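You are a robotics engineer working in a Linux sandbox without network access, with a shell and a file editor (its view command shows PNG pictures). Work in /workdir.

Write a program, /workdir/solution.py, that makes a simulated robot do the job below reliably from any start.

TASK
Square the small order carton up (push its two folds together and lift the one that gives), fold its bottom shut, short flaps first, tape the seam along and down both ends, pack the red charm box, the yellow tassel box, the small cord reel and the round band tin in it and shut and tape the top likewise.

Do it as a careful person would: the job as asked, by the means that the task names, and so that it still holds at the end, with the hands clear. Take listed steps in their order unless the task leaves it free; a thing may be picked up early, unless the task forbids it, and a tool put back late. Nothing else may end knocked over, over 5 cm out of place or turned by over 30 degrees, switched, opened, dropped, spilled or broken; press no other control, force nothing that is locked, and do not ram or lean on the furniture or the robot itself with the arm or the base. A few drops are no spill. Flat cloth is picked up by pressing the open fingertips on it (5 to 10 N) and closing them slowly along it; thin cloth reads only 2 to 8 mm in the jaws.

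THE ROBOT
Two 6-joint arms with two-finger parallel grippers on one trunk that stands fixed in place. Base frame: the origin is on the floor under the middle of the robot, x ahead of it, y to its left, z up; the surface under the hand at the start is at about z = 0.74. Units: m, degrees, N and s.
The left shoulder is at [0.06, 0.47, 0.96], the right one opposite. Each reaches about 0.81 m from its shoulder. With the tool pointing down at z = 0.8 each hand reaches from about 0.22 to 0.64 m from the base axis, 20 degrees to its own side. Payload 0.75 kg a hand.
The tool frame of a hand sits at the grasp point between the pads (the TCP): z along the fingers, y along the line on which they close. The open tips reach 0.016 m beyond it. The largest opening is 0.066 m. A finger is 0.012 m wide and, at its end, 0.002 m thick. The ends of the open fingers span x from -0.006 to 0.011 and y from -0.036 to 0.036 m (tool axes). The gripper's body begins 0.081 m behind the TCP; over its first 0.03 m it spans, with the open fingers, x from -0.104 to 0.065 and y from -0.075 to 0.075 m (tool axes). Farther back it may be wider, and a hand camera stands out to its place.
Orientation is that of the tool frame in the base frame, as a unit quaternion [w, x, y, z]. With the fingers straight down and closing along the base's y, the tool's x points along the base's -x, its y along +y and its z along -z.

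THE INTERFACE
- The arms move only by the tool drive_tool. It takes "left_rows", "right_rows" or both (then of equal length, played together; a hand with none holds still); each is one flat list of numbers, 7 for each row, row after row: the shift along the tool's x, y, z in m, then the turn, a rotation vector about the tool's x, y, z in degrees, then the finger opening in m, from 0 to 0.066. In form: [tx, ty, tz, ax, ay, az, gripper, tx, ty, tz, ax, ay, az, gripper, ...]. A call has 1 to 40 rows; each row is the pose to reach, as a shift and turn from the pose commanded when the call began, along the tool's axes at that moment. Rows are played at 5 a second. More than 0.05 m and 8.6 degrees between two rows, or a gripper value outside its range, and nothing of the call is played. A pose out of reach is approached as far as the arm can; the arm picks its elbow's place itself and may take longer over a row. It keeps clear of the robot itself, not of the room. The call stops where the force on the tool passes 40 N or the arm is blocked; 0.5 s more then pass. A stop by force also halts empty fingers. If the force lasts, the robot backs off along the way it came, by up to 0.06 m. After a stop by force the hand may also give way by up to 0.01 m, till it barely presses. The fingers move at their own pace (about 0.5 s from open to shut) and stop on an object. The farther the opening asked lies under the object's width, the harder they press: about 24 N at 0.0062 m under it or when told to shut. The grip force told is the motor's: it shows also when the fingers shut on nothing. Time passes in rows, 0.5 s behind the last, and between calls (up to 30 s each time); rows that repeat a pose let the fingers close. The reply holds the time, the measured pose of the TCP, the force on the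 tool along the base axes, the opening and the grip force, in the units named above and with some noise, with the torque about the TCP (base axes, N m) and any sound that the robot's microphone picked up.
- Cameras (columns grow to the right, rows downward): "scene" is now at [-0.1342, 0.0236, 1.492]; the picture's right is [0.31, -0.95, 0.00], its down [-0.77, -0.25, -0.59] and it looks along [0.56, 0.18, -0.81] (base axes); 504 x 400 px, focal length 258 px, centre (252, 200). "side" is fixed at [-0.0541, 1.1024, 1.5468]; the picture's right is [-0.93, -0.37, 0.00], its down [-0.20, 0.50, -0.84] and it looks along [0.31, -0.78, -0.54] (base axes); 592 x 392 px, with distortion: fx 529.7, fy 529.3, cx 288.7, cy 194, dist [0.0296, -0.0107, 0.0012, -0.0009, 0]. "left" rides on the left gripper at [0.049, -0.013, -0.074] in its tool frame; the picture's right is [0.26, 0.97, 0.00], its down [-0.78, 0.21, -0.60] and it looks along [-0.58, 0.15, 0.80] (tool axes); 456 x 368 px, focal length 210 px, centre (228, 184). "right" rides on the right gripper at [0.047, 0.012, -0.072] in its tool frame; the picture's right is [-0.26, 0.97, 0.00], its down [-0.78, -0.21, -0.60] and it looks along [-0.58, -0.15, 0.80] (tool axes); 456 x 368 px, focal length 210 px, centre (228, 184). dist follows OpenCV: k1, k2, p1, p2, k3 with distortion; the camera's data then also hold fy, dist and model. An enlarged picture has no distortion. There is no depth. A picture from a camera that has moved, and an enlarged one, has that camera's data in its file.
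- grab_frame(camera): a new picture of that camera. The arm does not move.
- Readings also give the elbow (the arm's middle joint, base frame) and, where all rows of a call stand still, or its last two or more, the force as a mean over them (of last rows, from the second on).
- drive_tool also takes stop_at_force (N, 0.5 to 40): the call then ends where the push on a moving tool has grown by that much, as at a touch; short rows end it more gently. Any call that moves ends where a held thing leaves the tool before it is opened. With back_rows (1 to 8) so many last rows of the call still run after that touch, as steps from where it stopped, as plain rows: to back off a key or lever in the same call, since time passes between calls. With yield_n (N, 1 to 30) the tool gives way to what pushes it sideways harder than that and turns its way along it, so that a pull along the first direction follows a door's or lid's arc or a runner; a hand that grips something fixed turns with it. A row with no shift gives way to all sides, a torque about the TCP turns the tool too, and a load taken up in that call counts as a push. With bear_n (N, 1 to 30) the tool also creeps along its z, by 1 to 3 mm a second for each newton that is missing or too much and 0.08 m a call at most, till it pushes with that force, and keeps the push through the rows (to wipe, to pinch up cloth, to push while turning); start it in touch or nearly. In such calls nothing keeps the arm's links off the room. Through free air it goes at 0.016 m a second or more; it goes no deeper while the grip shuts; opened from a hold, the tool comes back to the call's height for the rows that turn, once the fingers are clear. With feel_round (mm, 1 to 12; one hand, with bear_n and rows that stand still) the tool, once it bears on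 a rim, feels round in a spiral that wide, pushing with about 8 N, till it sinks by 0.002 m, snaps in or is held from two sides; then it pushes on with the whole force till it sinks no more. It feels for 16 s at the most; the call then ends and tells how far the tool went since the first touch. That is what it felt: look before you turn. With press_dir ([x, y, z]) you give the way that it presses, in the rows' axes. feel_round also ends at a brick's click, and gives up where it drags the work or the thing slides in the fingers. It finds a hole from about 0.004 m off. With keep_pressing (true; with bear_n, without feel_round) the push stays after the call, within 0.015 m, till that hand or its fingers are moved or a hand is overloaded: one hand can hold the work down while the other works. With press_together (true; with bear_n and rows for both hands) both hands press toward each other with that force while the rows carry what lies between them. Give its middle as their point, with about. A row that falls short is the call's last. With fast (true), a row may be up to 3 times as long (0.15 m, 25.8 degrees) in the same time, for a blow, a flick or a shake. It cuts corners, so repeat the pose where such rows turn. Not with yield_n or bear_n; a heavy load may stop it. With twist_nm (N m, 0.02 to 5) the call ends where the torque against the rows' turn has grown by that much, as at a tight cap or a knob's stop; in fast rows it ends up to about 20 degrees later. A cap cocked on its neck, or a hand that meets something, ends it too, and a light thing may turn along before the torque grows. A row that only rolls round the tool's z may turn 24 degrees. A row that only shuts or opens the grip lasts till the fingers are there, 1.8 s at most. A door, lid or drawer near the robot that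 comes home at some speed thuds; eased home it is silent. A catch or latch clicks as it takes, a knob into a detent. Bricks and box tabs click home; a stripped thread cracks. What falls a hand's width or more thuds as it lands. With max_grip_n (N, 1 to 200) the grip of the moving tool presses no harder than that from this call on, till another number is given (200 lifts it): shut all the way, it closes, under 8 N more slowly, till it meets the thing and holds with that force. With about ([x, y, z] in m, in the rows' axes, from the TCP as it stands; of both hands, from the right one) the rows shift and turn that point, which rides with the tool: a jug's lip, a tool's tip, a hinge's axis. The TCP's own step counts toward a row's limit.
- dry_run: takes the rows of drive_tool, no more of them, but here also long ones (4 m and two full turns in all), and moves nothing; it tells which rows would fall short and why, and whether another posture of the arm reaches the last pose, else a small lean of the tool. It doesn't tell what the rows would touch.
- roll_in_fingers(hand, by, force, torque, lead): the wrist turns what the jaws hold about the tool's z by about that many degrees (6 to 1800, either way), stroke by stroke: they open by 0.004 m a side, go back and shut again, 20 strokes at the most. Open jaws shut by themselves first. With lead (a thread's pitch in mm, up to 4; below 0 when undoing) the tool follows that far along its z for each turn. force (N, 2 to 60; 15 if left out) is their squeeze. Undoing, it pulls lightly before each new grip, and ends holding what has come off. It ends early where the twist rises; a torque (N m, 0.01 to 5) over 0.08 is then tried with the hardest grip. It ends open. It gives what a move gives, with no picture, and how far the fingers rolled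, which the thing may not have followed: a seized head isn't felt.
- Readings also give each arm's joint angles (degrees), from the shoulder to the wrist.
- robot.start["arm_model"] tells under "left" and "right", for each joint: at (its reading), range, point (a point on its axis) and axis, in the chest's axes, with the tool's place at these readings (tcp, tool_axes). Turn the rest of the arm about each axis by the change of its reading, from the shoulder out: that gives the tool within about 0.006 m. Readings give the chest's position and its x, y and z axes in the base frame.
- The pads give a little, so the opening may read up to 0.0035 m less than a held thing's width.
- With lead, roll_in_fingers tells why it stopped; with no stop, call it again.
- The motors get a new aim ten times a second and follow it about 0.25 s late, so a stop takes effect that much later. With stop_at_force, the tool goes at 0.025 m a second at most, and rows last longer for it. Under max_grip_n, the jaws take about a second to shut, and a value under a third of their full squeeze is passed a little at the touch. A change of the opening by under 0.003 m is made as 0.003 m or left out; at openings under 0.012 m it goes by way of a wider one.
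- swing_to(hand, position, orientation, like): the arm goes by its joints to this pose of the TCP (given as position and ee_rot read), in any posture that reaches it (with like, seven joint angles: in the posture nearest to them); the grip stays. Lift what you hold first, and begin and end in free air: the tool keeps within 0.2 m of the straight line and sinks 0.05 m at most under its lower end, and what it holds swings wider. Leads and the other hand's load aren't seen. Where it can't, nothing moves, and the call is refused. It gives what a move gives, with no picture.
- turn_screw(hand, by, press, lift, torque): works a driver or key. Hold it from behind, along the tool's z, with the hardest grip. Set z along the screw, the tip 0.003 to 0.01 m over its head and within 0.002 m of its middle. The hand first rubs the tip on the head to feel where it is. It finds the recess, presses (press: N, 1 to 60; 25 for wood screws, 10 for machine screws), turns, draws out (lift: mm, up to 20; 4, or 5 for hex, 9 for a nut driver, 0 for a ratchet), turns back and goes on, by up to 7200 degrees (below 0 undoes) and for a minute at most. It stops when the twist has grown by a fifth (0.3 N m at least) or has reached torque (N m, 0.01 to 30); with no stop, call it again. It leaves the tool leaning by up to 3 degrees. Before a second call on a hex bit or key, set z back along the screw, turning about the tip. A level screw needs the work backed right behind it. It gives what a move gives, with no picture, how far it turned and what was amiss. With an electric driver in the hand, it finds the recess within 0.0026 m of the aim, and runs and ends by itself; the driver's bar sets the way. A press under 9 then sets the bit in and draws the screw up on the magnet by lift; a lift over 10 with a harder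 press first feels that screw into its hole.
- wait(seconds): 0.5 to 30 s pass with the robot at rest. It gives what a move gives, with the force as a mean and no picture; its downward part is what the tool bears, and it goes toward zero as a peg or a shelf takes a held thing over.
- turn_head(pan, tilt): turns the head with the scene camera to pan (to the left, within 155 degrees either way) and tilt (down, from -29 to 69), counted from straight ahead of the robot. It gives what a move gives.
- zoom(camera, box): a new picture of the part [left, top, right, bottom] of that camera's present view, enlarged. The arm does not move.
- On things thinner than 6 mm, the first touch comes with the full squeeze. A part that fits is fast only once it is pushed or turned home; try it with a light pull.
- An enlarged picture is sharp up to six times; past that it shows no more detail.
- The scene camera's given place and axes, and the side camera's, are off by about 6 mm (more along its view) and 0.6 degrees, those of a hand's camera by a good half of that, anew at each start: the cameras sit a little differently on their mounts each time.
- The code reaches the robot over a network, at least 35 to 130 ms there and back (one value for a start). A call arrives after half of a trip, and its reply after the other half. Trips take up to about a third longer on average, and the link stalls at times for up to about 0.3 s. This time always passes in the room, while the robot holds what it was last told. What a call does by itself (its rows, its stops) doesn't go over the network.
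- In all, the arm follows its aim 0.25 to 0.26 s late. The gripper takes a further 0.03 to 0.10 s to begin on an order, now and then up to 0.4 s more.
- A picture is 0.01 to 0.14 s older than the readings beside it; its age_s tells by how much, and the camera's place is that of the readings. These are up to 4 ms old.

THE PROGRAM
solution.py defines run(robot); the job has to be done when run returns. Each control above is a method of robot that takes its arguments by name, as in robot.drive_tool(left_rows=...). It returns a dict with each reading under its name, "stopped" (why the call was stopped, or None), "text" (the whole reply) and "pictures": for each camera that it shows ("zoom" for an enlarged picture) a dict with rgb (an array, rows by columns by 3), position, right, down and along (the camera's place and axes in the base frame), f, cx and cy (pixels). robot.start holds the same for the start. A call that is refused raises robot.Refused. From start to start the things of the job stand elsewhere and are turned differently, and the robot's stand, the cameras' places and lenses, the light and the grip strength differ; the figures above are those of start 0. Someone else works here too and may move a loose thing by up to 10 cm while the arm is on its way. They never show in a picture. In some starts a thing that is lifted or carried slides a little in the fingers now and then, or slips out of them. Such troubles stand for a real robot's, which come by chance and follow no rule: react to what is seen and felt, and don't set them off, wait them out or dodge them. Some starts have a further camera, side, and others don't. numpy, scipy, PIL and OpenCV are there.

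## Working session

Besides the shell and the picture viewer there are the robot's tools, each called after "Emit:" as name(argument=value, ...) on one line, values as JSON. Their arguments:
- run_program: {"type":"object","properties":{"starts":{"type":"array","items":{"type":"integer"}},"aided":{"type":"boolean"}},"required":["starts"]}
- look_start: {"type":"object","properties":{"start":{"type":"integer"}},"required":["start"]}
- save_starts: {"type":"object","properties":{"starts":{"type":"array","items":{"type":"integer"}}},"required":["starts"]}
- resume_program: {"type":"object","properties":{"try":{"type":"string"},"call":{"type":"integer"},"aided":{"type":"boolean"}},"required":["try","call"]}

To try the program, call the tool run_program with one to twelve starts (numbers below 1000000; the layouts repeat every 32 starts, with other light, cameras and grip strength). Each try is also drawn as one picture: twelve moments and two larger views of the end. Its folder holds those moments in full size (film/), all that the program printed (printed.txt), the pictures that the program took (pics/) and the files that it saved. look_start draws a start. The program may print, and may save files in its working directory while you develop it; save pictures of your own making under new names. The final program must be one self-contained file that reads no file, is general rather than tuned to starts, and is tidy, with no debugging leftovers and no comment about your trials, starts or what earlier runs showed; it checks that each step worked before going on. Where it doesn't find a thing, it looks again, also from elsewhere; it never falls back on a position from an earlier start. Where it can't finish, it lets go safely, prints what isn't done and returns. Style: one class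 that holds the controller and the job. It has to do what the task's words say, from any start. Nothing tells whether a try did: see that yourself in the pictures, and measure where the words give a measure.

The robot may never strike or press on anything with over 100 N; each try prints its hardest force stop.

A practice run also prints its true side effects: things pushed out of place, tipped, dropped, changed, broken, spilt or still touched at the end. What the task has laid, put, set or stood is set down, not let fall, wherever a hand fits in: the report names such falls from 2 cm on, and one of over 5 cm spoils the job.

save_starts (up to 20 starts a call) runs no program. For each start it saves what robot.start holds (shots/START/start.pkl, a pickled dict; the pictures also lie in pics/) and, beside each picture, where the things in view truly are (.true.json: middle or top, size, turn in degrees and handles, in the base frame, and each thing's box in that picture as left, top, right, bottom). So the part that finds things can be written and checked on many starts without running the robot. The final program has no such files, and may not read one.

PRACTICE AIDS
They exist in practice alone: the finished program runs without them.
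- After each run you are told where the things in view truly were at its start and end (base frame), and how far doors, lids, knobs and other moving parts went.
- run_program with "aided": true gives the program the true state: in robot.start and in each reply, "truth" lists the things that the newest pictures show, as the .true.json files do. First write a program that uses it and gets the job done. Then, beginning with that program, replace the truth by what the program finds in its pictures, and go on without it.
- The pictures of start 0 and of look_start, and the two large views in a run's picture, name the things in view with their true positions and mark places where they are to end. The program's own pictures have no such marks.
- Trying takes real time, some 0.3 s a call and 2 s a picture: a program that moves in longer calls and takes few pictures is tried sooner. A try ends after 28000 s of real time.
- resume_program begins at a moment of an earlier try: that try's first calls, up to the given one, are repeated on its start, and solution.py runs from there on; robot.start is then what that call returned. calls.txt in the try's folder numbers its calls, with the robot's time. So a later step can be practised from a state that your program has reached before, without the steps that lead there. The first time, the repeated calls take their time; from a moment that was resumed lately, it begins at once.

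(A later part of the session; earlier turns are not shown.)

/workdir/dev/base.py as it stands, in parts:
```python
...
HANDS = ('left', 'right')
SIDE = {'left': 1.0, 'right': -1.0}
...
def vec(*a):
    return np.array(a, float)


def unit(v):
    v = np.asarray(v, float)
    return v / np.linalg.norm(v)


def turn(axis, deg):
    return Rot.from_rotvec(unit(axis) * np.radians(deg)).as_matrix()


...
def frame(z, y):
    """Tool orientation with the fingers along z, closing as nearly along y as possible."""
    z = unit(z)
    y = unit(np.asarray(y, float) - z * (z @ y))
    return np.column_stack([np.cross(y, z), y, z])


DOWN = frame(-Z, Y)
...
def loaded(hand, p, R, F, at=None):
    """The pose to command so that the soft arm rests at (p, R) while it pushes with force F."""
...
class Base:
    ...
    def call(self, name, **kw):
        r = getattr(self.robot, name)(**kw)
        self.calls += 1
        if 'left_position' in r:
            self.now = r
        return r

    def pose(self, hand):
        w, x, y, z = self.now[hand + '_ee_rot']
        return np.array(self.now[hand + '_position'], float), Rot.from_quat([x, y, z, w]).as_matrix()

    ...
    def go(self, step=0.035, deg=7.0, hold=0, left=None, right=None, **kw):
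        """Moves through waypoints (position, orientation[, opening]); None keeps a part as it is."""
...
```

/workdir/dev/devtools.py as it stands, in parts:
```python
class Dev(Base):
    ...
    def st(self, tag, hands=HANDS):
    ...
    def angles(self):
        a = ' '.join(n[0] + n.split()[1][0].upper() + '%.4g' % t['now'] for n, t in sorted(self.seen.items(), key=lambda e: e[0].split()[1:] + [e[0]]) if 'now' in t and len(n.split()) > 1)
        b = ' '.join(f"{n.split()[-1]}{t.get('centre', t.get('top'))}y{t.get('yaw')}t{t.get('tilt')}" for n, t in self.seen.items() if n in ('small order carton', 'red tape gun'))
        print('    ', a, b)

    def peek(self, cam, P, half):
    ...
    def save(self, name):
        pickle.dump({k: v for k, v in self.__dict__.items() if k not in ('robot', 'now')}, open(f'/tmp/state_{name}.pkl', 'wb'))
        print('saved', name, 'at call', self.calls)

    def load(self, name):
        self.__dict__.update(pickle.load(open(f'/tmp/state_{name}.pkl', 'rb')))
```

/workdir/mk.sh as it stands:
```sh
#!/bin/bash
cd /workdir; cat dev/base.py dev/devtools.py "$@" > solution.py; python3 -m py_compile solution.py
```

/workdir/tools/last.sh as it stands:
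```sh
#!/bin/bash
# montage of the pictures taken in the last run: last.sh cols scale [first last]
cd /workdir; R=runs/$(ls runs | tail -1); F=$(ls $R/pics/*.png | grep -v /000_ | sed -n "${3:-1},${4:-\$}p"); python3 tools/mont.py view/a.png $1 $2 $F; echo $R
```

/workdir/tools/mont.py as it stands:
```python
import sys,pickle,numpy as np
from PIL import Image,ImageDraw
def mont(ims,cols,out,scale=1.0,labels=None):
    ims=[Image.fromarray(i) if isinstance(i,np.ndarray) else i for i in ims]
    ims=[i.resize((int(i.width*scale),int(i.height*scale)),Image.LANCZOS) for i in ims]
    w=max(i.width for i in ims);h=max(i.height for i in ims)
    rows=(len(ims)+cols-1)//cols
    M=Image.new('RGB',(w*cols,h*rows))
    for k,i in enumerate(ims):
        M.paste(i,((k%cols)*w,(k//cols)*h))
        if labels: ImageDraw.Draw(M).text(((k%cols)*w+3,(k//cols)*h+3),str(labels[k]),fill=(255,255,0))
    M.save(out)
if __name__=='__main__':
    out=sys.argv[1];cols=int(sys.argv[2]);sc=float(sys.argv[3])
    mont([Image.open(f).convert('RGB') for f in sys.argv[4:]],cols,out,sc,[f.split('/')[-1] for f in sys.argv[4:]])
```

Emit:
run_program(starts=[0], aided=true)

```text
start 0: the program ran to its end; ended at 29 s after 23 calls; force stops 3, the hardest at 46 N; side effects: none; picture: runs/025_start0/film.png
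truly, at the start (base frame, m): small order carton middle [0.432, 0.135, 0.742], turned -90.0 degrees; red charm box middle [0.384, 0.394, 0.758], turned -149.0 degrees; small order carton inside top [0.387, 0.135, 0.828], turned -90.0 degrees; yellow tassel box middle [0.562, 0.394, 0.756], turned 148.0 degrees; small cord reel middle [0.285, -0.196, 0.759], turned 19.0 degrees; round band tin middle [0.524, -0.213, 0.755], turned 101.0 degrees; small order carton left bottom flap middle [0.342, 0.17, 0.749], turned to 0.0 degrees (shut 90.0, open 0.0); small order carton left wall middle [0.432, 0.17, 0.749], turned to 2.0 degrees (shut 90.0, open 0.0); small order carton front bottom flap middle [0.338, 0.135, 0.742], turned to 0.0 degrees (shut 90.0, open 0.0); small order carton back bottom flap middle [0.338, -0.035, 0.752], turned to 0.0 degrees (shut 90.0, open 0.0); small order carton left top flap middle [0.522, 0.17, 0.749], turned to 0.0 degrees (shut 90.0, open 0.0); small order carton back wall middle [0.432, -0.035, 0.752], turned to 178.0 degrees (shut 90.0, open 0.0); small order carton front top flap middle [0.526, 0.135, 0.742], turned to 0.0 degrees (shut 90.0, open 0.0); small order carton back top flap middle [0.526, -0.035, 0.752], turned to 0.0 degrees (shut 90.0, open 0.0)
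truly, at the end (base frame, m): small order carton middle [0.459, 0.143, 0.742], turned -84.0 degrees; red charm box middle [0.384, 0.394, 0.758], turned -149.0 degrees; small order carton inside top [0.414, 0.139, 0.829], turned -84.0 degrees; yellow tassel box middle [0.562, 0.394, 0.756], turned 148.0 degrees; small cord reel middle [0.285, -0.196, 0.759], turned 19.0 degrees; round band tin middle [0.524, -0.213, 0.755], turned 101.0 degrees; small order carton left wall middle [0.455, 0.18, 0.762], turned to 11.4 degrees (shut 90.0, open 0.0); small order carton right wall middle [0.48, -0.059, 0.759], turned to 11.4 degrees (shut 90.0, open 0.0); small order carton left top flap middle [0.544, 0.19, 0.762], turned to -0.0 degrees (shut 90.0, open 0.0); small order carton back wall middle [0.476, -0.022, 0.779], turned to 168.6 degrees (shut 90.0, open 0.0); small order carton left bottom flap middle [0.365, 0.171, 0.762], turned to -0.0 degrees (shut 90.0, open 0.0); small order carton right bottom flap middle [0.39, -0.069, 0.758], turned to -0.1 degrees (shut 90.0, open 0.0); small order carton back bottom flap middle [0.383, -0.032, 0.779], turned to 0.0 degrees (shut 90.0, open 0.0); small order carton back top flap middle [0.569, -0.013, 0.779], turned to 0.0 degrees (shut 90.0, open 0.0); small order carton front top flap middle [0.552, 0.153, 0.742], turned to 0.1 degrees (shut 90.0, open 0.0); small order carton front bottom flap middle [0.365, 0.134, 0.742], turned to -0.0 degrees (shut 90.0, open 0.0)
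truly, parts that move: small order carton left bottom flap turns from 90 (shut) to 0 (open) degrees: 0 at the start, 0 to 0 on the way, -0 at the end; small order carton left wall turns from 90 (shut) to 0 (open) degrees: 2 at the start, 2 to 56.3 on the way, 11.4 at the end; small order carton front bottom flap turns from 90 (shut) to 0 (open) degrees: 0 at the start, 0 to 0 on the way, -0 at the end; small order carton back bottom flap turns from 90 (shut) to 0 (open) degrees: 0 at the start, 0 to 0 on the way, 0 at the end; small order carton left top flap turns from 90 (shut) to 0 (open) degrees: 0 at the start, 0 to 0 on the way, -0 at the end; small order carton back wall turns from 90 (shut) to 0 (open) degrees: 178 at the start, 123.7 to 178 on the way, 168.6 at the end; small order carton front top flap turns from 90 (shut) to 0 (open) degrees: 0 at the start, 0 to 0.2 on the way, 0.1 at the end; small order carton back top flap turns from 90 (shut) to 0 (open) degrees: 0 at the start, 0 to 0 on the way, 0 at the end
[6|12s] in: L [0.426,0.232,0.769] e[17,48,-5] r[3,0,3] F[-3,26,4] g66.0 R [0.427,-0.158,0.757] e[28,-51,-4] r[-3,1,-5] F[-3,-25,3] g0.0
{'left': array([0.432     , 0.25769393, 0.74195288]), 'right': array([ 0.432     , -0.15774466,  0.74080102])}
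[7|15s] 22: L [0.43,0.232,0.774] e[12,24,-2] r[1,0,2] F[-1,12,2] g66.0 R [0.43,-0.151,0.811] e[21,-40,-14] r[-3,1,-4] F[-1,-13,2] g0.0
     bB0 fB0 lB0 rB-0 bT0 fT0.2 lT0 bW159.5 lW20.5 carton[0.434, 0.134, 0.742]y-90.0t0 gun[0.461, -0.338, 0.769]y5.0t0
[10|17s] 42: L [0.432,0.24,0.781] e[6,11,4] r[0,0,1] F[-2,7,7] g65.6 R [0.433,-0.127,0.854] e[14,-28,-16] r[-3,1,-2] F[0,-10,0] g0.0
     bB0 fB0 lB0 rB-0 bT0 fT0.2 lT0 bW143.2 lW36.8 carton[0.435, 0.135, 0.742]y-89.0t0 gun[0.461, -0.338, 0.769]y5.0t0
[12|19s] 70: L [0.441,0.222,0.795] e[15,31,1] r[1,0,3] F[-5,17,7] g65.2 R [0.437,-0.127,0.896] e[17,-28,-15] r[-2,1,-3] F[3,-10,0] g0.0
     bB0 fB0 lB0 rB-0 bT0 fT0.2 lT0 bW140.1 lW40 carton[0.442, 0.119, 0.754]y-90.0t6 gun[0.461, -0.338, 0.769]y5.0t0
[14|20s] 90: L [0.447,0.216,0.798] e[20,36,2] r[1,-1,4] F[-6,23,11] g64.4 R [0.457,-0.128,0.905] e[35,-45,-13] r[-3,0,-3] F[4,-18,2] g0.0
     bB0 fB0 lB0 rB-0 bT0 fT0.2 lT0 bW135.5 lW44.6 carton[0.451, 0.11, 0.754]y-87.0t6 gun[0.461, -0.338, 0.769]y5.0t0
[16|22s] 110: L [0.449,0.229,0.806] e[0,0,0] r[0,0,0] F[-1,1,1] g66.0 R [0.469,-0.106,0.898] e[0,0,0] r[0,0,0] F[0,-1,-2] g0.0 STOP row 6 (left hand): the force on the tool passed its limit at 46 N (the readings are 
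     bB0 fB0 lB0 rB-0 fT0.2 lT0 rT0.1 bW126.4 lW53.6 rW53.6 carton[0.456, 0.12, 0.746]y-85.0t2
saved a at call 17
[18|25s] 118: L [0.454,0.237,0.81] e[0,0,0] r[0,0,0] F[0,0,1] g66.0 R [0.491,-0.096,0.895] e[0,0,0] r[0,0,0] F[2,-1,-1] g0.0 STOP row 9 (left hand): the force on the tool passed its limit at 43 N (the readings are 
     bB0 fB0 lB0 rB-0 fT0.2 lT0 rT0.1 bW130 lW50 rW50 carton[0.464, 0.138, 0.747]y-82.0t3
[20|27s] 60: L [0.455,0.237,0.809] e[0,0,0] r[0,0,0] F[-1,0,0] g66.0 R [0.484,-0.1,0.9] e[0,0,0] r[0,0,0] F[0,0,1] g0.0 STOP row 10 (left hand): the force on the tool passed its limit at 40 N (the readings are
     bB0 fB0 lB0 rB-0 bT0 fT0.2 lT0 rT0.1 bW134 lW46 carton[0.461, 0.139, 0.752]y-83.0t5
[22|29s] free: L [0.455,0.287,0.852] e[1,0,-7] r[0,0,0] F[3,1,-2] g66.0 R [0.482,-0.147,0.887] e[-3,3,-13] r[0,1,0] F[3,2,-2] g0.0
     bB0 fB-0 lB-0 rB-0.1 bT0 fT0.1 lT-0 bW168.6 lW11.4 carton[0.459, 0.143, 0.742]y-84.0t0 gun[0.461, -0.338, 0.769]y5.0t0
```

```bash
cd /workdir; tools/last.sh 3 0.75 2
```

```text
runs/025_start0
```

View /workdir/view/a.png

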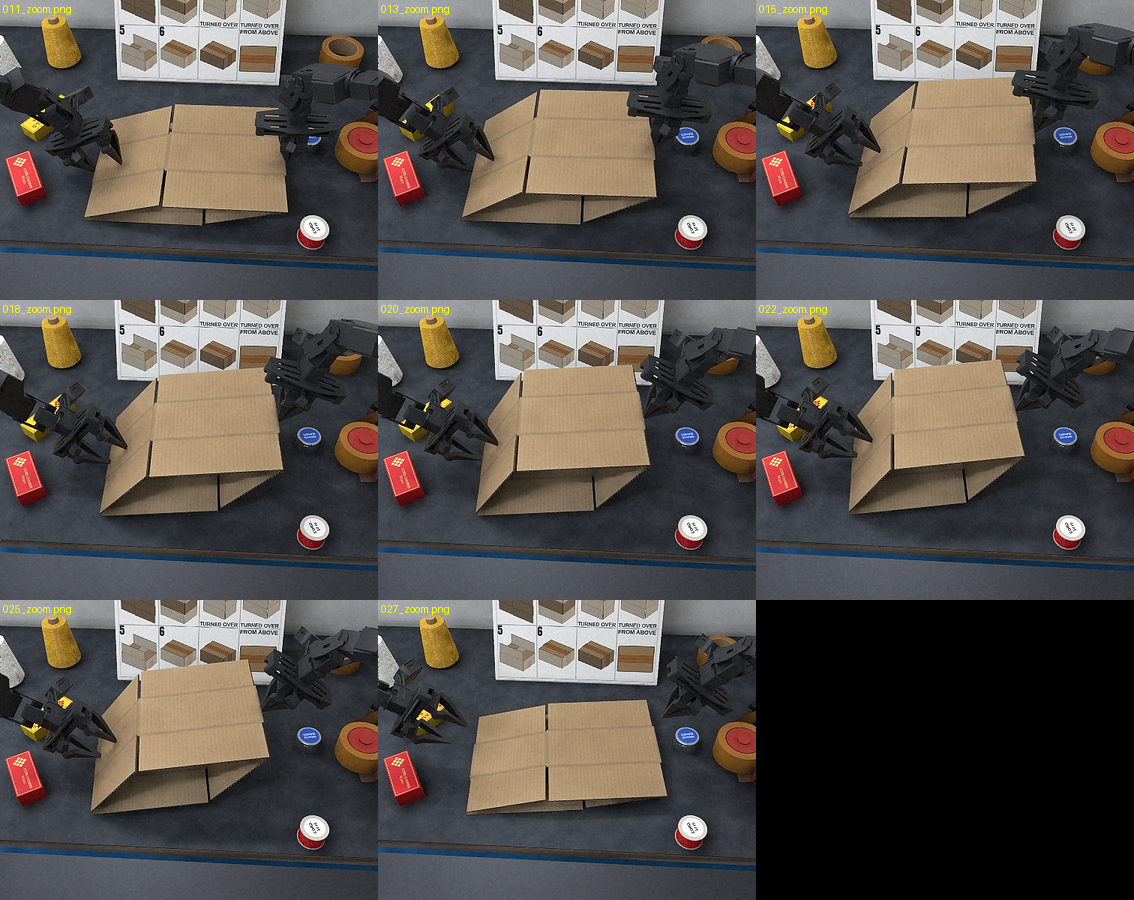

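```bash
cd /workdir
cat > dev/e14.py <<'EOF'

def sin(a): return np.sin(np.radians(a))
def cos(a): return np.cos(np.radians(a))
def run(robot):
    j = Dev(robot)
    j.call('turn_head', pan=3, tilt=50); j.views={}
    x0,yl,yr=.432,.255,-.155
    def look():
        j.peek('scene',[.4,.05,.87],.36); j.angles()
    def L(tip,t,F=np.zeros(3)):
        R=turn(X,-t)@frame(-Z,X)
        return (*loaded('left',tip-.016*R[:,2],R,F,tip),.05)
    def Rt(tip,psi,t,F=np.zeros(3)):
        R=turn(Z,psi)@turn(X,t)@DOWN
        return (*loaded('right',tip-.016*R[:,2]+R[:,1]*.033+Y*.008*sin(psi),R,F,tip),.066)
    def tip(h): p,R=j.pose(h); return p+.016*R[:,2]-(.033*R[:,1] if h=='right' else 0)
    a={'left':vec(x0,yl+.018,.76),'right':vec(x0,yr-.012,.76)}
    j.go(left=L(a['left']+Z*.08,16),right=Rt(a['right']+Z*.08,-85,22))
    j.go(left=L(a['left'],16),right=Rt(a['right'],-85,22))
    for h in HANDS:
        j.go(step=.004,stop_at_force=3,**{h:(j.cmd[h][0]-Z*.04,None)})
        a[h][2]=tip(h)[2]
    a['left'][1]=yl+.006; a['right'][1]=yr
    j.go(step=.008,hold=1,left=L(a['left'],16,vec(0,-20,-3)),right=Rt(a['right'],-85,22,vec(0,20,-3))); j.st('in')
    a={h:vec(x0,tip(h)[1]+(.008 if h=='right' else 0),a[h][2]) for h in HANDS}; print(a)
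    def shift(th): return vec(0,np.interp(th,[22,65],[0,-.115]),0)
    def push(th):
        d=unit(vec(0,.24+.17*cos(th),-.17*sin(th))); return d*min(20,3.4/(sin(th)*d[1]+cos(th)*d[2]))
    def both(th):
        tl=np.interp(th,[48,85],[16,46]); F=push(th)
        return (L(a['left']+shift(th)+Z*(.006*(sin(tl)-sin(16))+np.interp(th,[15,25],[0,.002])),tl,vec(0,-F[1],np.interp(th,[15,25],[-2,0]))),
                Rt(a['right']+shift(th)+vec(0,.17*(1-cos(th)),.17*sin(th)+np.interp(th,[40,85],[.002,-.018])),np.interp(th,[25,70],[-85,0]),np.interp(th,[60,85],[22,30]),F))
    def arc(ths):
        w=[both(th) for th in ths]
        j.go(step=.012,hold=1,left=[k[0] for k in w],right=[k[1] for k in w]); j.st(str(ths[-1])); look()
    arc([6,12,17,22]); arc([30,40,50]); arc([60,70]); arc([78,85])
    j.save('a')
    R=j.cmd['right'][1]
    j.go(hold=7,right=(None,None),bear_n=8,press_dir=list(R.T@-Z),keep_pressing=True); j.st('pressed'); look()
    p=j.cmd['left'][0]
    j.go(step=.02,left=[(p+vec(0,.02,.015),None),(p+vec(0,.12,.2),None)]); j.st('left off'); look()
    j.save('b')
EOF
./mk.sh dev/e14.py
```

```text
(no output)
```

Emit:
run_program(starts=[0], aided=true)

```text
start 0: the program ran to its end; ended at 28 s after 19 calls; force stops 0; side effects: order carton right is still touched; order carton back is still touched; picture: runs/026_start0/film.png
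truly, at the start (base frame, m): small order carton middle [0.432, 0.135, 0.742], turned -90.0 degrees; red charm box middle [0.384, 0.394, 0.758], turned -149.0 degrees; small order carton inside top [0.387, 0.135, 0.828], turned -90.0 degrees; yellow tassel box middle [0.562, 0.394, 0.756], turned 148.0 degrees; small cord reel middle [0.285, -0.196, 0.759], turned 19.0 degrees; round band tin middle [0.524, -0.213, 0.755], turned 101.0 degrees; small order carton left bottom flap middle [0.342, 0.17, 0.749], turned to 0.0 degrees (shut 90.0, open 0.0); small order carton left wall middle [0.432, 0.17, 0.749], turned to 2.0 degrees (shut 90.0, open 0.0); small order carton front bottom flap middle [0.338, 0.135, 0.742], turned to 0.0 degrees (shut 90.0, open 0.0); small order carton back bottom flap middle [0.338, -0.035, 0.752], turned to 0.0 degrees (shut 90.0, open 0.0); small order carton left top flap middle [0.522, 0.17, 0.749], turned to 0.0 degrees (shut 90.0, open 0.0); small order carton back wall middle [0.432, -0.035, 0.752], turned to 178.0 degrees (shut 90.0, open 0.0); small order carton front top flap middle [0.526, 0.135, 0.742], turned to 0.0 degrees (shut 90.0, open 0.0); small order carton back top flap middle [0.526, -0.035, 0.752], turned to 0.0 degrees (shut 90.0, open 0.0)
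truly, at the end (base frame, m): small order carton middle [0.431, 0.017, 0.742], turned -89.0 degrees; red charm box middle [0.384, 0.394, 0.758], turned -149.0 degrees; small order carton inside top [0.386, 0.016, 0.828], turned -89.0 degrees; yellow tassel box middle [0.562, 0.394, 0.756], turned 148.0 degrees; small cord reel middle [0.285, -0.196, 0.759], turned 19.0 degrees; round band tin middle [0.524, -0.213, 0.755], turned 101.0 degrees; small order carton right wall middle [0.433, -0.104, 0.829], turned to 90.8 degrees (shut 90.0, open 0.0); small order carton back wall middle [0.431, 0.019, 0.915], turned to 89.2 degrees (shut 90.0, open 0.0); small order carton right top flap middle [0.522, -0.103, 0.829], turned to -0.0 degrees (shut 90.0, open 0.0); small order carton right bottom flap middle [0.343, -0.105, 0.829], turned to -0.0 degrees (shut 90.0, open 0.0); small order carton back top flap middle [0.525, 0.021, 0.915], turned to 0.0 degrees (shut 90.0, open 0.0); small order carton back bottom flap middle [0.337, 0.018, 0.915], turned to 0.0 degrees (shut 90.0, open 0.0); small order carton left wall middle [0.429, 0.14, 0.829], turned to 90.8 degrees (shut 90.0, open 0.0); small order carton left bottom flap middle [0.339, 0.139, 0.829], turned to -0.0 degrees (shut 90.0, open 0.0); small order carton left top flap middle [0.519, 0.141, 0.829], turned to -0.0 degrees (shut 90.0, open 0.0); small order carton front bottom flap middle [0.337, 0.015, 0.742], turned to 0.8 degrees (shut 90.0, open 0.0)
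truly, parts that move: small order carton left bottom flap turns from 90 (shut) to 0 (open) degrees: 0 at the start, 0 to 0 on the way, -0 at the end; small order carton left wall turns from 90 (shut) to 0 (open) degrees: 2 at the start, 2 to 92.2 on the way, 90.8 at the end; small order carton front bottom flap turns from 90 (shut) to 0 (open) degrees: 0 at the start, 0 to 0.8 on the way, 0.8 at the end; small order carton back bottom flap turns from 90 (shut) to 0 (open) degrees: 0 at the start, 0 to 0 on the way, 0 at the end; small order carton left top flap turns from 90 (shut) to 0 (open) degrees: 0 at the start, 0 to 0 on the way, -0 at the end; small order carton back wall turns from 90 (shut) to 0 (open) degrees: 178 at the start, 87.8 to 178 on the way, 89.2 at the end; small order carton front top flap turns from 90 (shut) to 0 (open) degrees: 0 at the start, 0 to 0.2 on the way, 0.1 at the end; small order carton back top flap turns from 90 (shut) to 0 (open) degrees: 0 at the start, 0 to 0 on the way, 0 at the end
[6|13s] in: L [0.427,0.265,0.761] e[14,44,-4] r[2,0,3] F[-2,22,0] g50.0 R [0.45,-0.158,0.769] e[22,-48,-5] r[-4,1,-1] F[-3,-22,3] g66.0
{'left': array([0.432     , 0.25999786, 0.74454005]), 'right': array([ 0.432     , -0.15201813,  0.74177364])}
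[7|15s] 22: L [0.428,0.263,0.76] e[9,33,-5] r[1,1,2] F[-2,14,-1] g50.0 R [0.453,-0.15,0.822] e[21,-43,-16] r[-4,1,-2] F[-1,-15,1] g66.0
     bB0 fB0 lB0 rB-0 bT0 fT0.1 lT0 bW159.6 lW20.4 carton[0.433, 0.135, 0.742]y-90.0t0 gun[0.461, -0.338, 0.769]y5.0t0
[10|18s] 50: L [0.43,0.196,0.762] e[6,22,-3] r[1,0,0] F[-2,8,-1] g50.0 R [0.442,-0.148,0.889] e[6,-12,-8] r[-1,1,0] F[0,-5,3] g66.0
     bB0 fB0.3 lB0 rB-0 bT0 fT0.1 lT0 bW129.8 lW50.2 carton[0.433, 0.066, 0.743]y-91.0t1 gun[0.461, -0.338, 0.769]y5.0t0
[12|20s] 70: L [0.428,0.149,0.764] e[2,5,0] r[0,0,0] F[0,2,-1] g50.0 R [0.426,-0.127,0.921] e[2,-5,1] r[0,0,-1] F[-1,-3,0] g66.0
     bB0 fB0.6 lB0 rB-0 bT-0 lT0 rT-0 bW107.4 lW72.6 rW72.6 carton[0.431, 0.014, 0.749]y-90.0t3
[14|22s] 85: L [0.43,0.152,0.764] e[3,3,2] r[0,0,0] F[0,2,0] g50.0 R [0.428,-0.09,0.924] e[3,-7,1] r[0,0,-1] F[-2,-4,1] g66.0
     bB0 fB0.6 lB0 rB-0 bT-0 lT0 rT-0 bW91.1 lW88.9 rW88.9 carton[0.432, 0.016, 0.747]y-90.0t3
saved a at call 15
[16|24s] pressed: L [0.429,0.152,0.763] e[2,4,1] r[0,0,0] F[0,2,0] g49.8 R [0.433,-0.086,0.916] e[8,-3,-8] r[1,-1,-1] F[0,-2,8] g66.0
     bB0 fB0.8 lB0 rB-0 bT-0 fT0.2 lT0 bW87.8 lW92.2 rW92.2 carton[0.431, 0.016, 0.745]y-89.0t1
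[18|28s] left off: L [0.424,0.27,0.954] e[-3,1,-9] r[0,1,-1] F[0,0,-2] g50.0 R [0.433,-0.085,0.914] e[8,-2,-9] r[1,0,-1] F[1,-1,9] g66.0
     bB0 fB0.8 lB-0 rB-0 bT0 fT0.1 lT-0 bW89.2 lW90.8 rW90.8 carton[0.431, 0.017, 0.742]y-89.0t0
saved b at call 19
```

```bash
cd /workdir; tools/last.sh 3 0.75 2
```

```text
runs/026_start0
```

View /workdir/view/a.png

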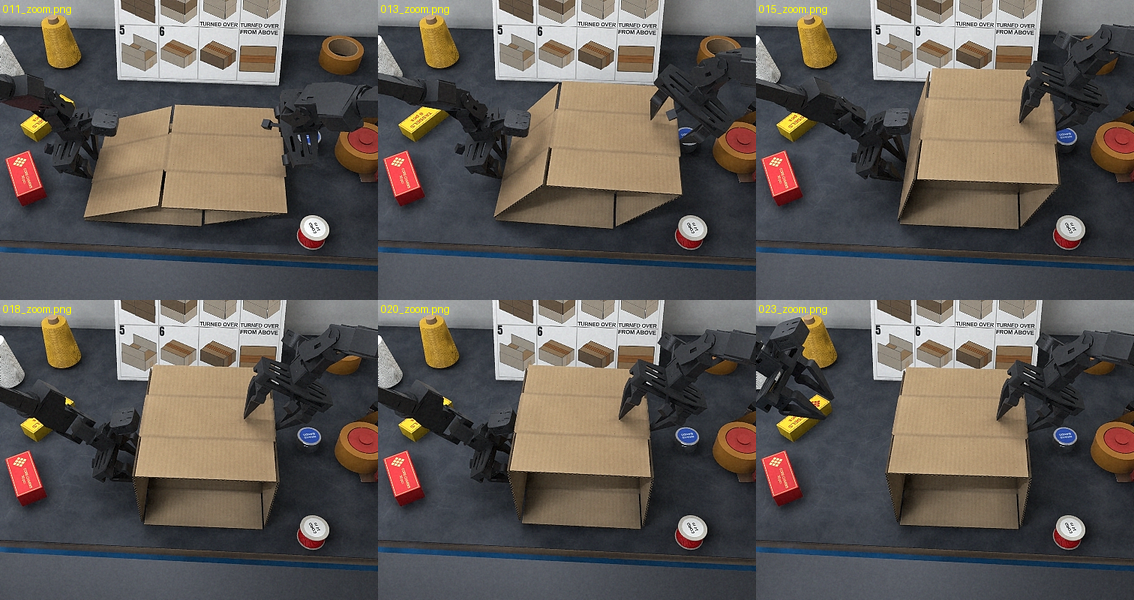

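```bash
cd /workdir
cp /tmp/state_b.pkl /tmp/state_sq.pkl
cat > dev/e15.py <<'EOF'

def sin(a): return np.sin(np.radians(a))
def cos(a): return np.cos(np.radians(a))
def run(robot):
    j = Dev(robot); j.load('sq')
    def look():
        j.peek('scene',[.4,.05,.87],.36); j.angles()
    p,R=j.pose('right'); j.cmd['right']=(p+vec(0,.005,-.003),R)
    t0=p+.016*R[:,2]-.033*R[:,1]; rho=t0[2]-.742; print(t0,rho)
    def Rt(th,t,dz=0):
        R=turn(X,t)@DOWN
        tip=t0+vec(0,-rho*cos(th)+.005,rho*(sin(th)-1)+dz)
        return (tip-.016*R[:,2]+R[:,1]*.033,R)
    for ths in ([96,102,108,114],[122,130,140],[150,160]):
        j.go(step=.01,hold=1,right=[Rt(th,np.interp(th,[90,114,140],[30,30,35]),-.004) for th in ths]); j.st(str(ths[-1])); look()
    for ths in ([150,140,130,120],[110,100,90],[80,70,60,50]):
        j.go(step=.01,hold=1,right=[Rt(th,35,.01) for th in ths]); j.st(str(ths[-1])); look()
    j.go(right=(j.cmd['right'][0]+vec(0,-.05,.05),None)); look()
    j.call('wait',seconds=20); look()
    j.save('c')
EOF
./mk.sh dev/e15.py
```

```text
(no output)
```

Emit:
resume_program(try="026_start0", call=19, aided=true)

```text
start 0: the program ran to its end; ended at 66 s after 16 calls; force stops 1, the hardest at 44 N; side effects: none; picture: runs/027_start0/film.png
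truly, at the start (base frame, m): small order carton middle [0.432, 0.135, 0.742], turned -90.0 degrees; red charm box middle [0.384, 0.394, 0.758], turned -149.0 degrees; small order carton inside top [0.387, 0.135, 0.828], turned -90.0 degrees; yellow tassel box middle [0.562, 0.394, 0.756], turned 148.0 degrees; small cord reel middle [0.285, -0.196, 0.759], turned 19.0 degrees; round band tin middle [0.524, -0.213, 0.755], turned 101.0 degrees; small order carton left bottom flap middle [0.342, 0.17, 0.749], turned to 0.0 degrees (shut 90.0, open 0.0); small order carton left wall middle [0.432, 0.17, 0.749], turned to 2.0 degrees (shut 90.0, open 0.0); small order carton front bottom flap middle [0.338, 0.135, 0.742], turned to 0.0 degrees (shut 90.0, open 0.0); small order carton back bottom flap middle [0.338, -0.035, 0.752], turned to 0.0 degrees (shut 90.0, open 0.0); small order carton left top flap middle [0.522, 0.17, 0.749], turned to 0.0 degrees (shut 90.0, open 0.0); small order carton back wall middle [0.432, -0.035, 0.752], turned to 178.0 degrees (shut 90.0, open 0.0); small order carton front top flap middle [0.526, 0.135, 0.742], turned to 0.0 degrees (shut 90.0, open 0.0); small order carton back top flap middle [0.526, -0.035, 0.752], turned to 0.0 degrees (shut 90.0, open 0.0)
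truly, at the end (base frame, m): small order carton middle [0.45, 0.058, 0.742], turned -89.0 degrees; red charm box middle [0.384, 0.394, 0.758], turned -149.0 degrees; small order carton inside top [0.406, 0.058, 0.828], turned -89.0 degrees; yellow tassel box middle [0.562, 0.394, 0.756], turned 148.0 degrees; small cord reel middle [0.285, -0.196, 0.759], turned 19.0 degrees; round band tin middle [0.524, -0.213, 0.755], turned 101.0 degrees; small order carton left wall middle [0.449, 0.175, 0.829], turned to 86.8 degrees (shut 90.0, open 0.0); small order carton left bottom flap middle [0.359, 0.174, 0.829], turned to -0.0 degrees (shut 90.0, open 0.0); small order carton right wall middle [0.452, -0.068, 0.828], turned to 86.8 degrees (shut 90.0, open 0.0); small order carton left top flap middle [0.539, 0.176, 0.829], turned to -0.0 degrees (shut 90.0, open 0.0); small order carton right bottom flap middle [0.362, -0.069, 0.828], turned to -0.0 degrees (shut 90.0, open 0.0); red tape gun middle [0.461, -0.338, 0.769], turned 5.0 degrees; small order carton right top flap middle [0.542, -0.067, 0.828], turned to -0.0 degrees (shut 90.0, open 0.0); small order carton back wall middle [0.451, 0.049, 0.915], turned to 93.2 degrees (shut 90.0, open 0.0); small order carton back bottom flap middle [0.357, 0.048, 0.915], turned to 0.0 degrees (shut 90.0, open 0.0); small order carton back top flap middle [0.544, 0.05, 0.915], turned to 0.0 degrees (shut 90.0, open 0.0)
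truly, parts that move: small order carton left bottom flap turns from 90 (shut) to 0 (open) degrees: 0 at the start, 0 to 0 on the way, -0 at the end; small order carton left wall turns from 90 (shut) to 0 (open) degrees: 2 at the start, 2 to 135 on the way, 86.8 at the end; small order carton front bottom flap turns from 90 (shut) to 0 (open) degrees: 0 at the start, 0 to 1.2 on the way, 1.2 at the end; small order carton back bottom flap turns from 90 (shut) to 0 (open) degrees: 0 at the start, 0 to 0 on the way, 0 at the end; small order carton left top flap turns from 90 (shut) to 0 (open) degrees: 0 at the start, 0 to 0 on the way, -0 at the end; small order carton back wall turns from 90 (shut) to 0 (open) degrees: 178 at the start, 45 to 178 on the way, 93.2 at the end; small order carton front top flap turns from 90 (shut) to 0 (open) degrees: 0 at the start, 0 to 0.2 on the way, 0.1 at the end; small order carton back top flap turns from 90 (shut) to 0 (open) degrees: 0 at the start, 0 to 0 on the way, 0 at the end
[ 0.43281836 -0.10481593  0.88341319] 0.14141319154677612
[20|30s] 114: L [0.425,0.27,0.955] e[-3,1,-7] r[0,1,-1] F[0,-1,-2] g50.0 R [0.428,-0.026,0.898] e[-4,-4,0] r[0,0,0] F[0,0,4] g66.0
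     bB0 fB0.8 lB-0 rB-0 bT0 lT-0 rT-0 bW63.5 lW116.5 rW116.5 carton[0.431, 0.017, 0.742]y-89.0t0
[22|33s] 140: L [0.425,0.27,0.955] e[-2,1,-7] r[0,1,-1] F[1,0,-2] g50.0 R [0.432,0.016,0.868] e[-1,-10,7] r[0,0,0] F[-6,-12,18] g66.0
     bB0 fB0.8 lB-0 rB-0 bT0 fT0.1 rT-0 bW45 lW135 rW135 carton[0.438, 0.031, 0.742]y-89.0t0
[24|35s] 160: L [0.425,0.27,0.956] e[-2,1,-6] r[0,1,-1] F[-1,0,0] g50.0 R [0.446,0.043,0.869] e[0,0,0] r[0,0,0] F[3,1,2] g65.8 STOP row 7 (right hand): the force on the tool passed its limit at 44 N (the readings are
     bB0 fB0.8 lB-0 rB-0 bT0 fT0.1 rT-0 bW45 lW135 rW135 carton[0.452, 0.06, 0.742]y-89.0t0
[26|38s] 120: L [0.425,0.27,0.956] e[-2,1,-6] r[0,1,-1] F[0,0,0] g50.0 R [0.432,-0.011,0.898] e[-1,0,-9] r[0,0,0] F[3,2,-1] g66.0
     bB0 fB1.2 lB-0 rB-0 bT0 lT-0 rT-0 bW64.9 lW115.1 rW115.1 carton[0.45, 0.058, 0.742]y-89.0t0
[28|41s] 90: L [0.425,0.27,0.956] e[-2,1,-6] r[0,1,-1] F[-1,0,0] g50.0 R [0.432,-0.081,0.916] e[-1,1,-9] r[0,0,0] F[3,3,-2] g66.0
     bB0 fB1.2 lB-0 rB-0 bT0 lT-0 rT-0 bW93.1 lW86.9 rW86.9 carton[0.45, 0.058, 0.742]y-89.0t0
[30|44s] 50: L [0.425,0.27,0.956] e[-2,1,-6] r[0,1,-1] F[0,0,0] g50.0 R [0.432,-0.172,0.889] e[-1,1,-4] r[0,0,0] F[2,2,-1] g66.0
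     bB0 lB-0 rB-0 bT0 lT-0 rT-0 bW93.2 lW86.8 rW86.8 carton[0.45, 0.058, 0.742]y-89.0t0 gun[0.461, -0.338, 0.769]y5.0t0
     bB0 lB-0 rB-0 bT0 lT-0 rT-0 bW93.2 lW86.8 rW86.8 carton[0.45, 0.058, 0.742]y-89.0t0 gun[0.461, -0.338, 0.769]y5.0t0
     bB0 lB-0 rB-0 bT0 lT-0 rT-0 bW93.2 lW86.8 rW86.8 carton[0.45, 0.058, 0.742]y-89.0t0 gun[0.461, -0.338, 0.769]y5.0t0
saved c at call 35
```

```bash
cd /workdir
tail -3 runs/027_start0/calls.txt | cut -c1-150
cp /tmp/state_c.pkl /tmp/state_free.pkl
cat > dev/e16.py <<'EOF'

def sin(a): return np.sin(np.radians(a))
def cos(a): return np.cos(np.radians(a))
def run(robot):
    j = Dev(robot); j.load('free')
    def look():
        j.peek('scene',[.4,.03,.9],.36); j.angles()
    def clamp(c,B,off,lean,F,out=0):
        n,u,w=B.T; r={}
        for h in HANDS:
            s=SIDE[h]; z=-s*u*cos(lean)+n*sin(lean); R=frame(z,np.cross(z,-n))
            tip=c+s*u*(.1235+out+.006*sin(lean))+off*w
            r[h]=(*loaded(h,tip-.016*z,R,-s*u*F,tip),.06)
        return r
    def go(ws,**kw): return j.go(**{h:[w[h] for w in ws] for h in HANDS},**kw)
    c=vec(.4505,.0535,.8285); B=turn(Z,1)
    go([clamp(c+Z*.1,B,.04,0,0,.05),clamp(c,B,.04,0,0,.02)]); j.st('pre'); look()
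    go([clamp(c,B,.04,0,8)],step=.008,hold=1); j.st('clamp'); look()
    go([clamp(c+Z*.1,B,.04,0,8)],step=.02); j.st('lift'); look()
    d=vec(.40,.0,.876)
    go([clamp(c+Z*.1+(d+Z*.045-c-Z*.1)*a/90,turn(Y,a),.04,np.interp(a,[60,90],[0,15]),8) for a in (15,30,45,60,75,90)]); j.st('rolled'); look()
    B=turn(Y,90)
    go([clamp(d,B,.04,15,5)],step=.008,hold=1); j.st('down'); look()
    go([clamp(d,B,.04,15,0,.03)],step=.012); j.st('free'); look()
    j.save('up')
    zr=.9265
    def short(phi,t,r=.05,out=0.003):
        w={}
        for h in HANDS:
            s=SIDE[h]; z=vec(0,-s*sin(t),-cos(t)); R=frame(z,np.cross(z,Z))
            tip=vec(.40,s*.12,zr)+r*vec(0,-s*sin(phi),cos(phi))+out*vec(0,s*cos(phi),sin(phi))
            w[h]=(tip-.016*z,R,0.0)
        return w
    go([short(0,65,out=.035)]); j.st('pre')
    go([short(p,np.interp(p,[0,110],[65,28])) for p in (0,15,30,45,60,75,90)],step=.012,hold=1); j.st('90'); look()
    go([short(p,np.interp(p,[0,110],[65,28])) for p in (100,110,120,130,140)],step=.008,hold=3); j.st('140'); look()
    go([short(110,28),short(70,28),short(50,28,.08)],step=.015); j.st('off'); look()
    j.call('wait',seconds=10); look()
    j.save('short')
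EOF
./mk.sh dev/e16.py
```

```text
33 45.6 s zoom
34 66.3 s wait
35 66.4 s zoom
```

Emit:
resume_program(try="027_start0", call=35, aided=true)

```text
start 0: the program ran to its end; ended at 104 s after 21 calls; force stops 1, the hardest at 44 N; side effects: none; picture: runs/028_start0/film.png
truly, at the start (base frame, m): small order carton middle [0.432, 0.135, 0.742], turned -90.0 degrees; red charm box middle [0.384, 0.394, 0.758], turned -149.0 degrees; small order carton inside top [0.387, 0.135, 0.828], turned -90.0 degrees; yellow tassel box middle [0.562, 0.394, 0.756], turned 148.0 degrees; small cord reel middle [0.285, -0.196, 0.759], turned 19.0 degrees; round band tin middle [0.524, -0.213, 0.755], turned 101.0 degrees; small order carton left bottom flap middle [0.342, 0.17, 0.749], turned to 0.0 degrees (shut 90.0, open 0.0); small order carton left wall middle [0.432, 0.17, 0.749], turned to 2.0 degrees (shut 90.0, open 0.0); small order carton front bottom flap middle [0.338, 0.135, 0.742], turned to 0.0 degrees (shut 90.0, open 0.0); small order carton back bottom flap middle [0.338, -0.035, 0.752], turned to 0.0 degrees (shut 90.0, open 0.0); small order carton left top flap middle [0.522, 0.17, 0.749], turned to 0.0 degrees (shut 90.0, open 0.0); small order carton back wall middle [0.432, -0.035, 0.752], turned to 178.0 degrees (shut 90.0, open 0.0); small order carton front top flap middle [0.526, 0.135, 0.742], turned to 0.0 degrees (shut 90.0, open 0.0); small order carton back top flap middle [0.526, -0.035, 0.752], turned to 0.0 degrees (shut 90.0, open 0.0)
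truly, at the end (base frame, m): small order carton middle [0.462, 0.002, 0.876], turned -94.0 degrees; red charm box middle [0.384, 0.394, 0.758], turned -149.0 degrees; small order carton inside top [0.549, -0.003, 0.921], turned -94.0 degrees; yellow tassel box middle [0.562, 0.394, 0.756], turned 148.0 degrees; small cord reel middle [0.285, -0.196, 0.759], turned 19.0 degrees; round band tin middle [0.524, -0.213, 0.755], turned 101.0 degrees; small order carton front bottom flap middle [0.463, 0.002, 0.97], turned to 1.4 degrees (shut 90.0, open 0.0); small order carton right bottom flap middle [0.54, -0.131, 0.966], turned to 1.4 degrees (shut 90.0, open 0.0); small order carton left bottom flap middle [0.556, 0.111, 0.966], turned to 0.0 degrees (shut 90.0, open 0.0); small order carton right wall middle [0.54, -0.132, 0.876], turned to 84.9 degrees (shut 90.0, open 0.0); small order carton left wall middle [0.556, 0.111, 0.876], turned to 84.9 degrees (shut 90.0, open 0.0); small order carton front top flap middle [0.463, 0.002, 0.783], turned to 1.0 degrees (shut 90.0, open 0.0); small order carton back bottom flap middle [0.634, -0.024, 0.97], turned to -0.1 degrees (shut 90.0, open 0.0); small order carton right top flap middle [0.54, -0.132, 0.787], turned to 1.2 degrees (shut 90.0, open 0.0); small order carton left top flap middle [0.556, 0.112, 0.787], turned to -1.4 degrees (shut 90.0, open 0.0); small order carton back wall middle [0.634, -0.024, 0.876], turned to 95.1 degrees (shut 90.0, open 0.0)
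truly, parts that move: small order carton left bottom flap turns from 90 (shut) to 0 (open) degrees: 0 at the start, 0 to 0 on the way, 0 at the end; small order carton left wall turns from 90 (shut) to 0 (open) degrees: 2 at the start, 2 to 135 on the way, 84.9 at the end; small order carton front bottom flap turns from 90 (shut) to 0 (open) degrees: 0 at the start, 0 to 4.3 on the way, 1.4 at the end; small order carton back bottom flap turns from 90 (shut) to 0 (open) degrees: 0 at the start, -0.1 to 0 on the way, -0.1 at the end; small order carton left top flap turns from 90 (shut) to 0 (open) degrees: 0 at the start, -2.1 to 0 on the way, -1.4 at the end; small order carton back wall turns from 90 (shut) to 0 (open) degrees: 178 at the start, 45 to 178 on the way, 95.1 at the end; small order carton front top flap turns from 90 (shut) to 0 (open) degrees: 0 at the start, 0 to 8.4 on the way, 1 at the end; small order carton back top flap turns from 90 (shut) to 0 (open) degrees: 0 at the start, 0 to 0 on the way, 0 at the end
[36|71s] pre: L [0.444,0.212,0.865] e[-4,-1,-4] r[0,1,-1] F[-2,0,1] g60.0 R [0.453,-0.106,0.874] e[0,0,5] r[0,0,0] F[-1,-2,1] g60.0
     bB0 fB1.2 lB-0 rB-0 bT0 lT-0 rT-0 bW93.2 lW86.8 rW86.8 carton[0.45, 0.058, 0.742]y-89.0t0 gun[0.461, -0.338, 0.769]y5.0t0
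[38|73s] clamp: L [0.442,0.197,0.865] e[5,19,-3] r[0,1,1] F[-3,11,3] g60.8 R [0.453,-0.089,0.875] e[16,-19,6] r[1,0,-2] F[-5,-14,4] g60.0
     bB0 fB1.2 lB-0 rB-0 bT0 lT-0 rT-0 bW91 lW89 rW89 carton[0.455, 0.053, 0.742]y-89.0t1 gun[0.461, -0.338, 0.769]y5.0t0
[40|74s] lift: L [0.447,0.196,0.955] e[10,19,-14] r[0,2,2] F[2,8,-2] g59.8 R [0.458,-0.09,0.963] e[21,-20,-6] r[0,1,-3] F[4,-7,-2] g60.2
     bB0 fB1.2 lB-0 rB-0 bT0 lT-0 rT-0 bW90.3 lW89.7 rW89.7 carton[0.459, 0.051, 0.829]y-89.0t1
[42|79s] rolled: L [0.444,0.149,0.918] e[16,23,-10] r[0,1,3] F[1,8,2] g60.2 R [0.441,-0.137,0.93] e[13,-12,2] r[1,-1,-2] F[2,-6,2] g60.0
     bB0 fB1.2 lB-0 rB-0 bT0 lT-2.1 rT1.2 bW84.1 lW95.9 rW95.9 carton[0.355, -0.001, 0.849]y-94.0t58
[44|81s] down: L [0.441,0.146,0.878] e[9,15,-3] r[0,1,1] F[-2,5,3] g60.0 R [0.441,-0.14,0.89] e[9,-9,9] r[1,0,-1] F[-1,-6,4] g60.0
     fB1.2 lB-0 rB-0 bT0 fT8.4 lT-1.6 rT1.2 bW83.8 lW96.2 rW96.2 carton[0.363, -0.001, 0.855]y-94.0t62
[46|82s] free: L [0.437,0.171,0.871] e[-3,0,-9] r[0,1,-1] F[2,-1,-1] g60.0 R [0.441,-0.168,0.881] e[1,3,1] r[1,0,0] F[2,1,0] g60.0
     fB1.3 lB0 rB-0 fT1.3 lT-1.4 rT1.2 bW91.8 lW88.2 rW88.2 carton[0.459, -0.007, 0.877]y-94.0t90 gun[0.461, -0.338, 0.769]y5.0t0
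saved up at call 47
[48|84s] pre: L [0.398,0.171,0.972] e[-2,2,-11] r[0,1,-1] F[1,-1,-1] g0.0 R [0.402,-0.172,0.98] e[2,-3,-3] r[1,0,0] F[1,0,-1] g0.0
[49|88s] 90: L [0.395,0.082,0.937] e[-5,3,-6] r[0,1,-1] F[-2,2,0] g0.0 R [0.402,-0.083,0.946] e[2,-3,4] r[1,-1,0] F[-3,-2,0] g0.0
     bB-0.1 fB1.3 lB0 rB1.4 fT1.2 lT-1.4 rT1.2 bW93.6 lW86.4 rW86.4 carton[0.463, -0.004, 0.876]y-93.0t90
[51|91s] 140: L [0.396,0.094,0.901] e[-4,1,-3] r[0,0,-1] F[0,-1,0] g0.0 R [0.412,-0.086,0.94] e[12,7,35] r[3,-5,2] F[2,1,24] g0.0
     bB-0.1 fB4.3 lB0 rB2.2 fT1.5 lT-1.4 rT1.2 bW94.8 lW85.2 rW85.2 carton[0.463, -0.001, 0.876]y-93.0t90
[53|94s] off: L [0.396,0.071,0.975] e[-4,3,-20] r[1,2,-1] F[0,0,-1] g0.0 R [0.4,-0.072,0.985] e[0,-4,-9] r[-1,1,0] F[0,0,-1] g0.0
     bB-0.1 fB1.4 lB0 rB1.4 fT1 lT-1.4 rT1.2 bW95.1 lW84.9 rW84.9 carton[0.462, 0.002, 0.876]y-94.0t90
     bB-0.1 fB1.4 lB0 rB1.4 fT1 lT-1.4 rT1.2 bW95.1 lW84.9 rW84.9 carton[0.462, 0.002, 0.876]y-94.0t90
saved short at call 56
```

```bash
cd /workdir; tools/last.sh 4 0.7
```

```text
runs/028_start0
```

View /workdir/view/a.png

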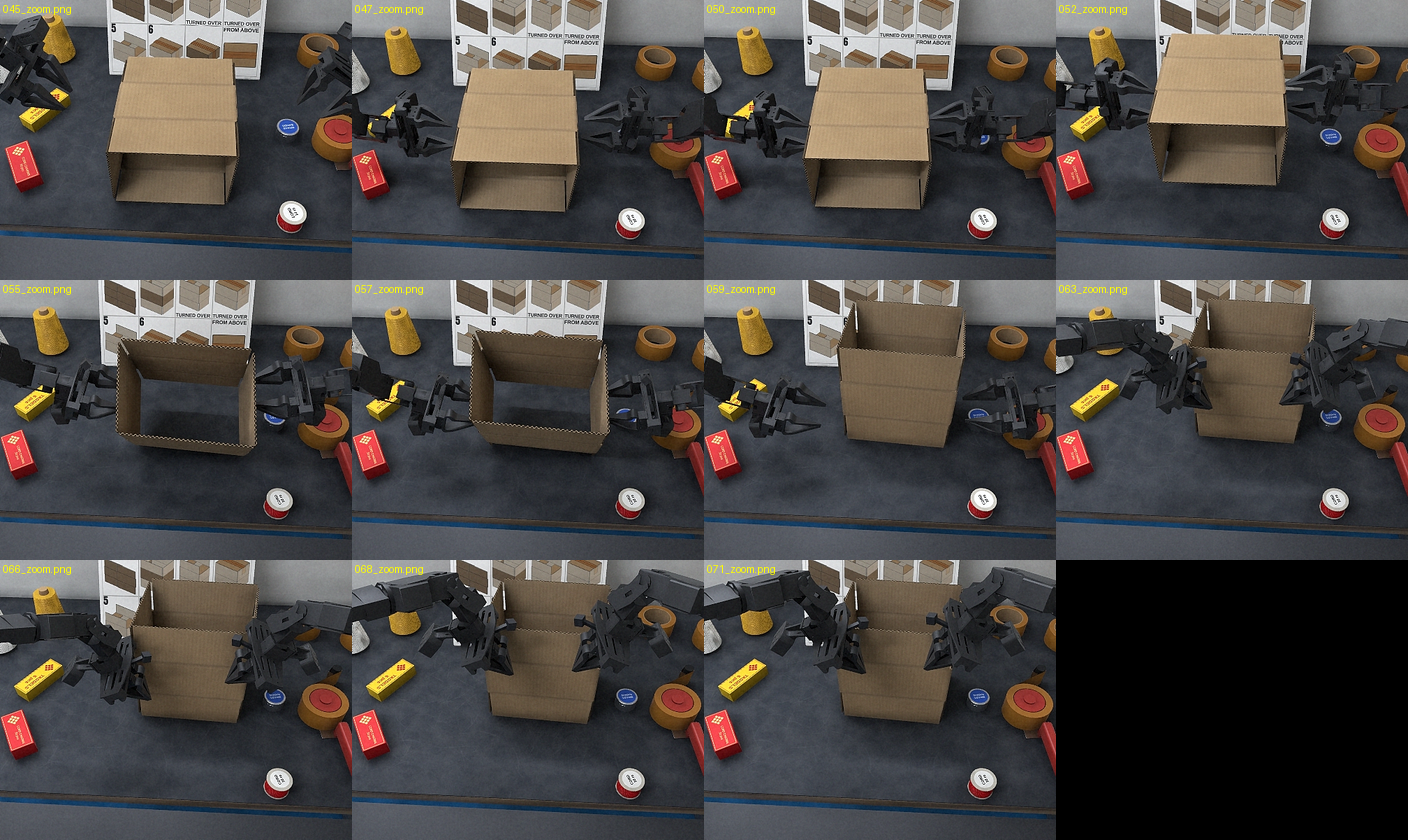

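```bash
cd /workdir
sed -i 's/-s\*u\*F,tip),.06)/-s*u*F,tip),.066 if h=="left" else 0.0)/' dev/e16.py; ./mk.sh dev/e16.py
```

```text
(no output)
```

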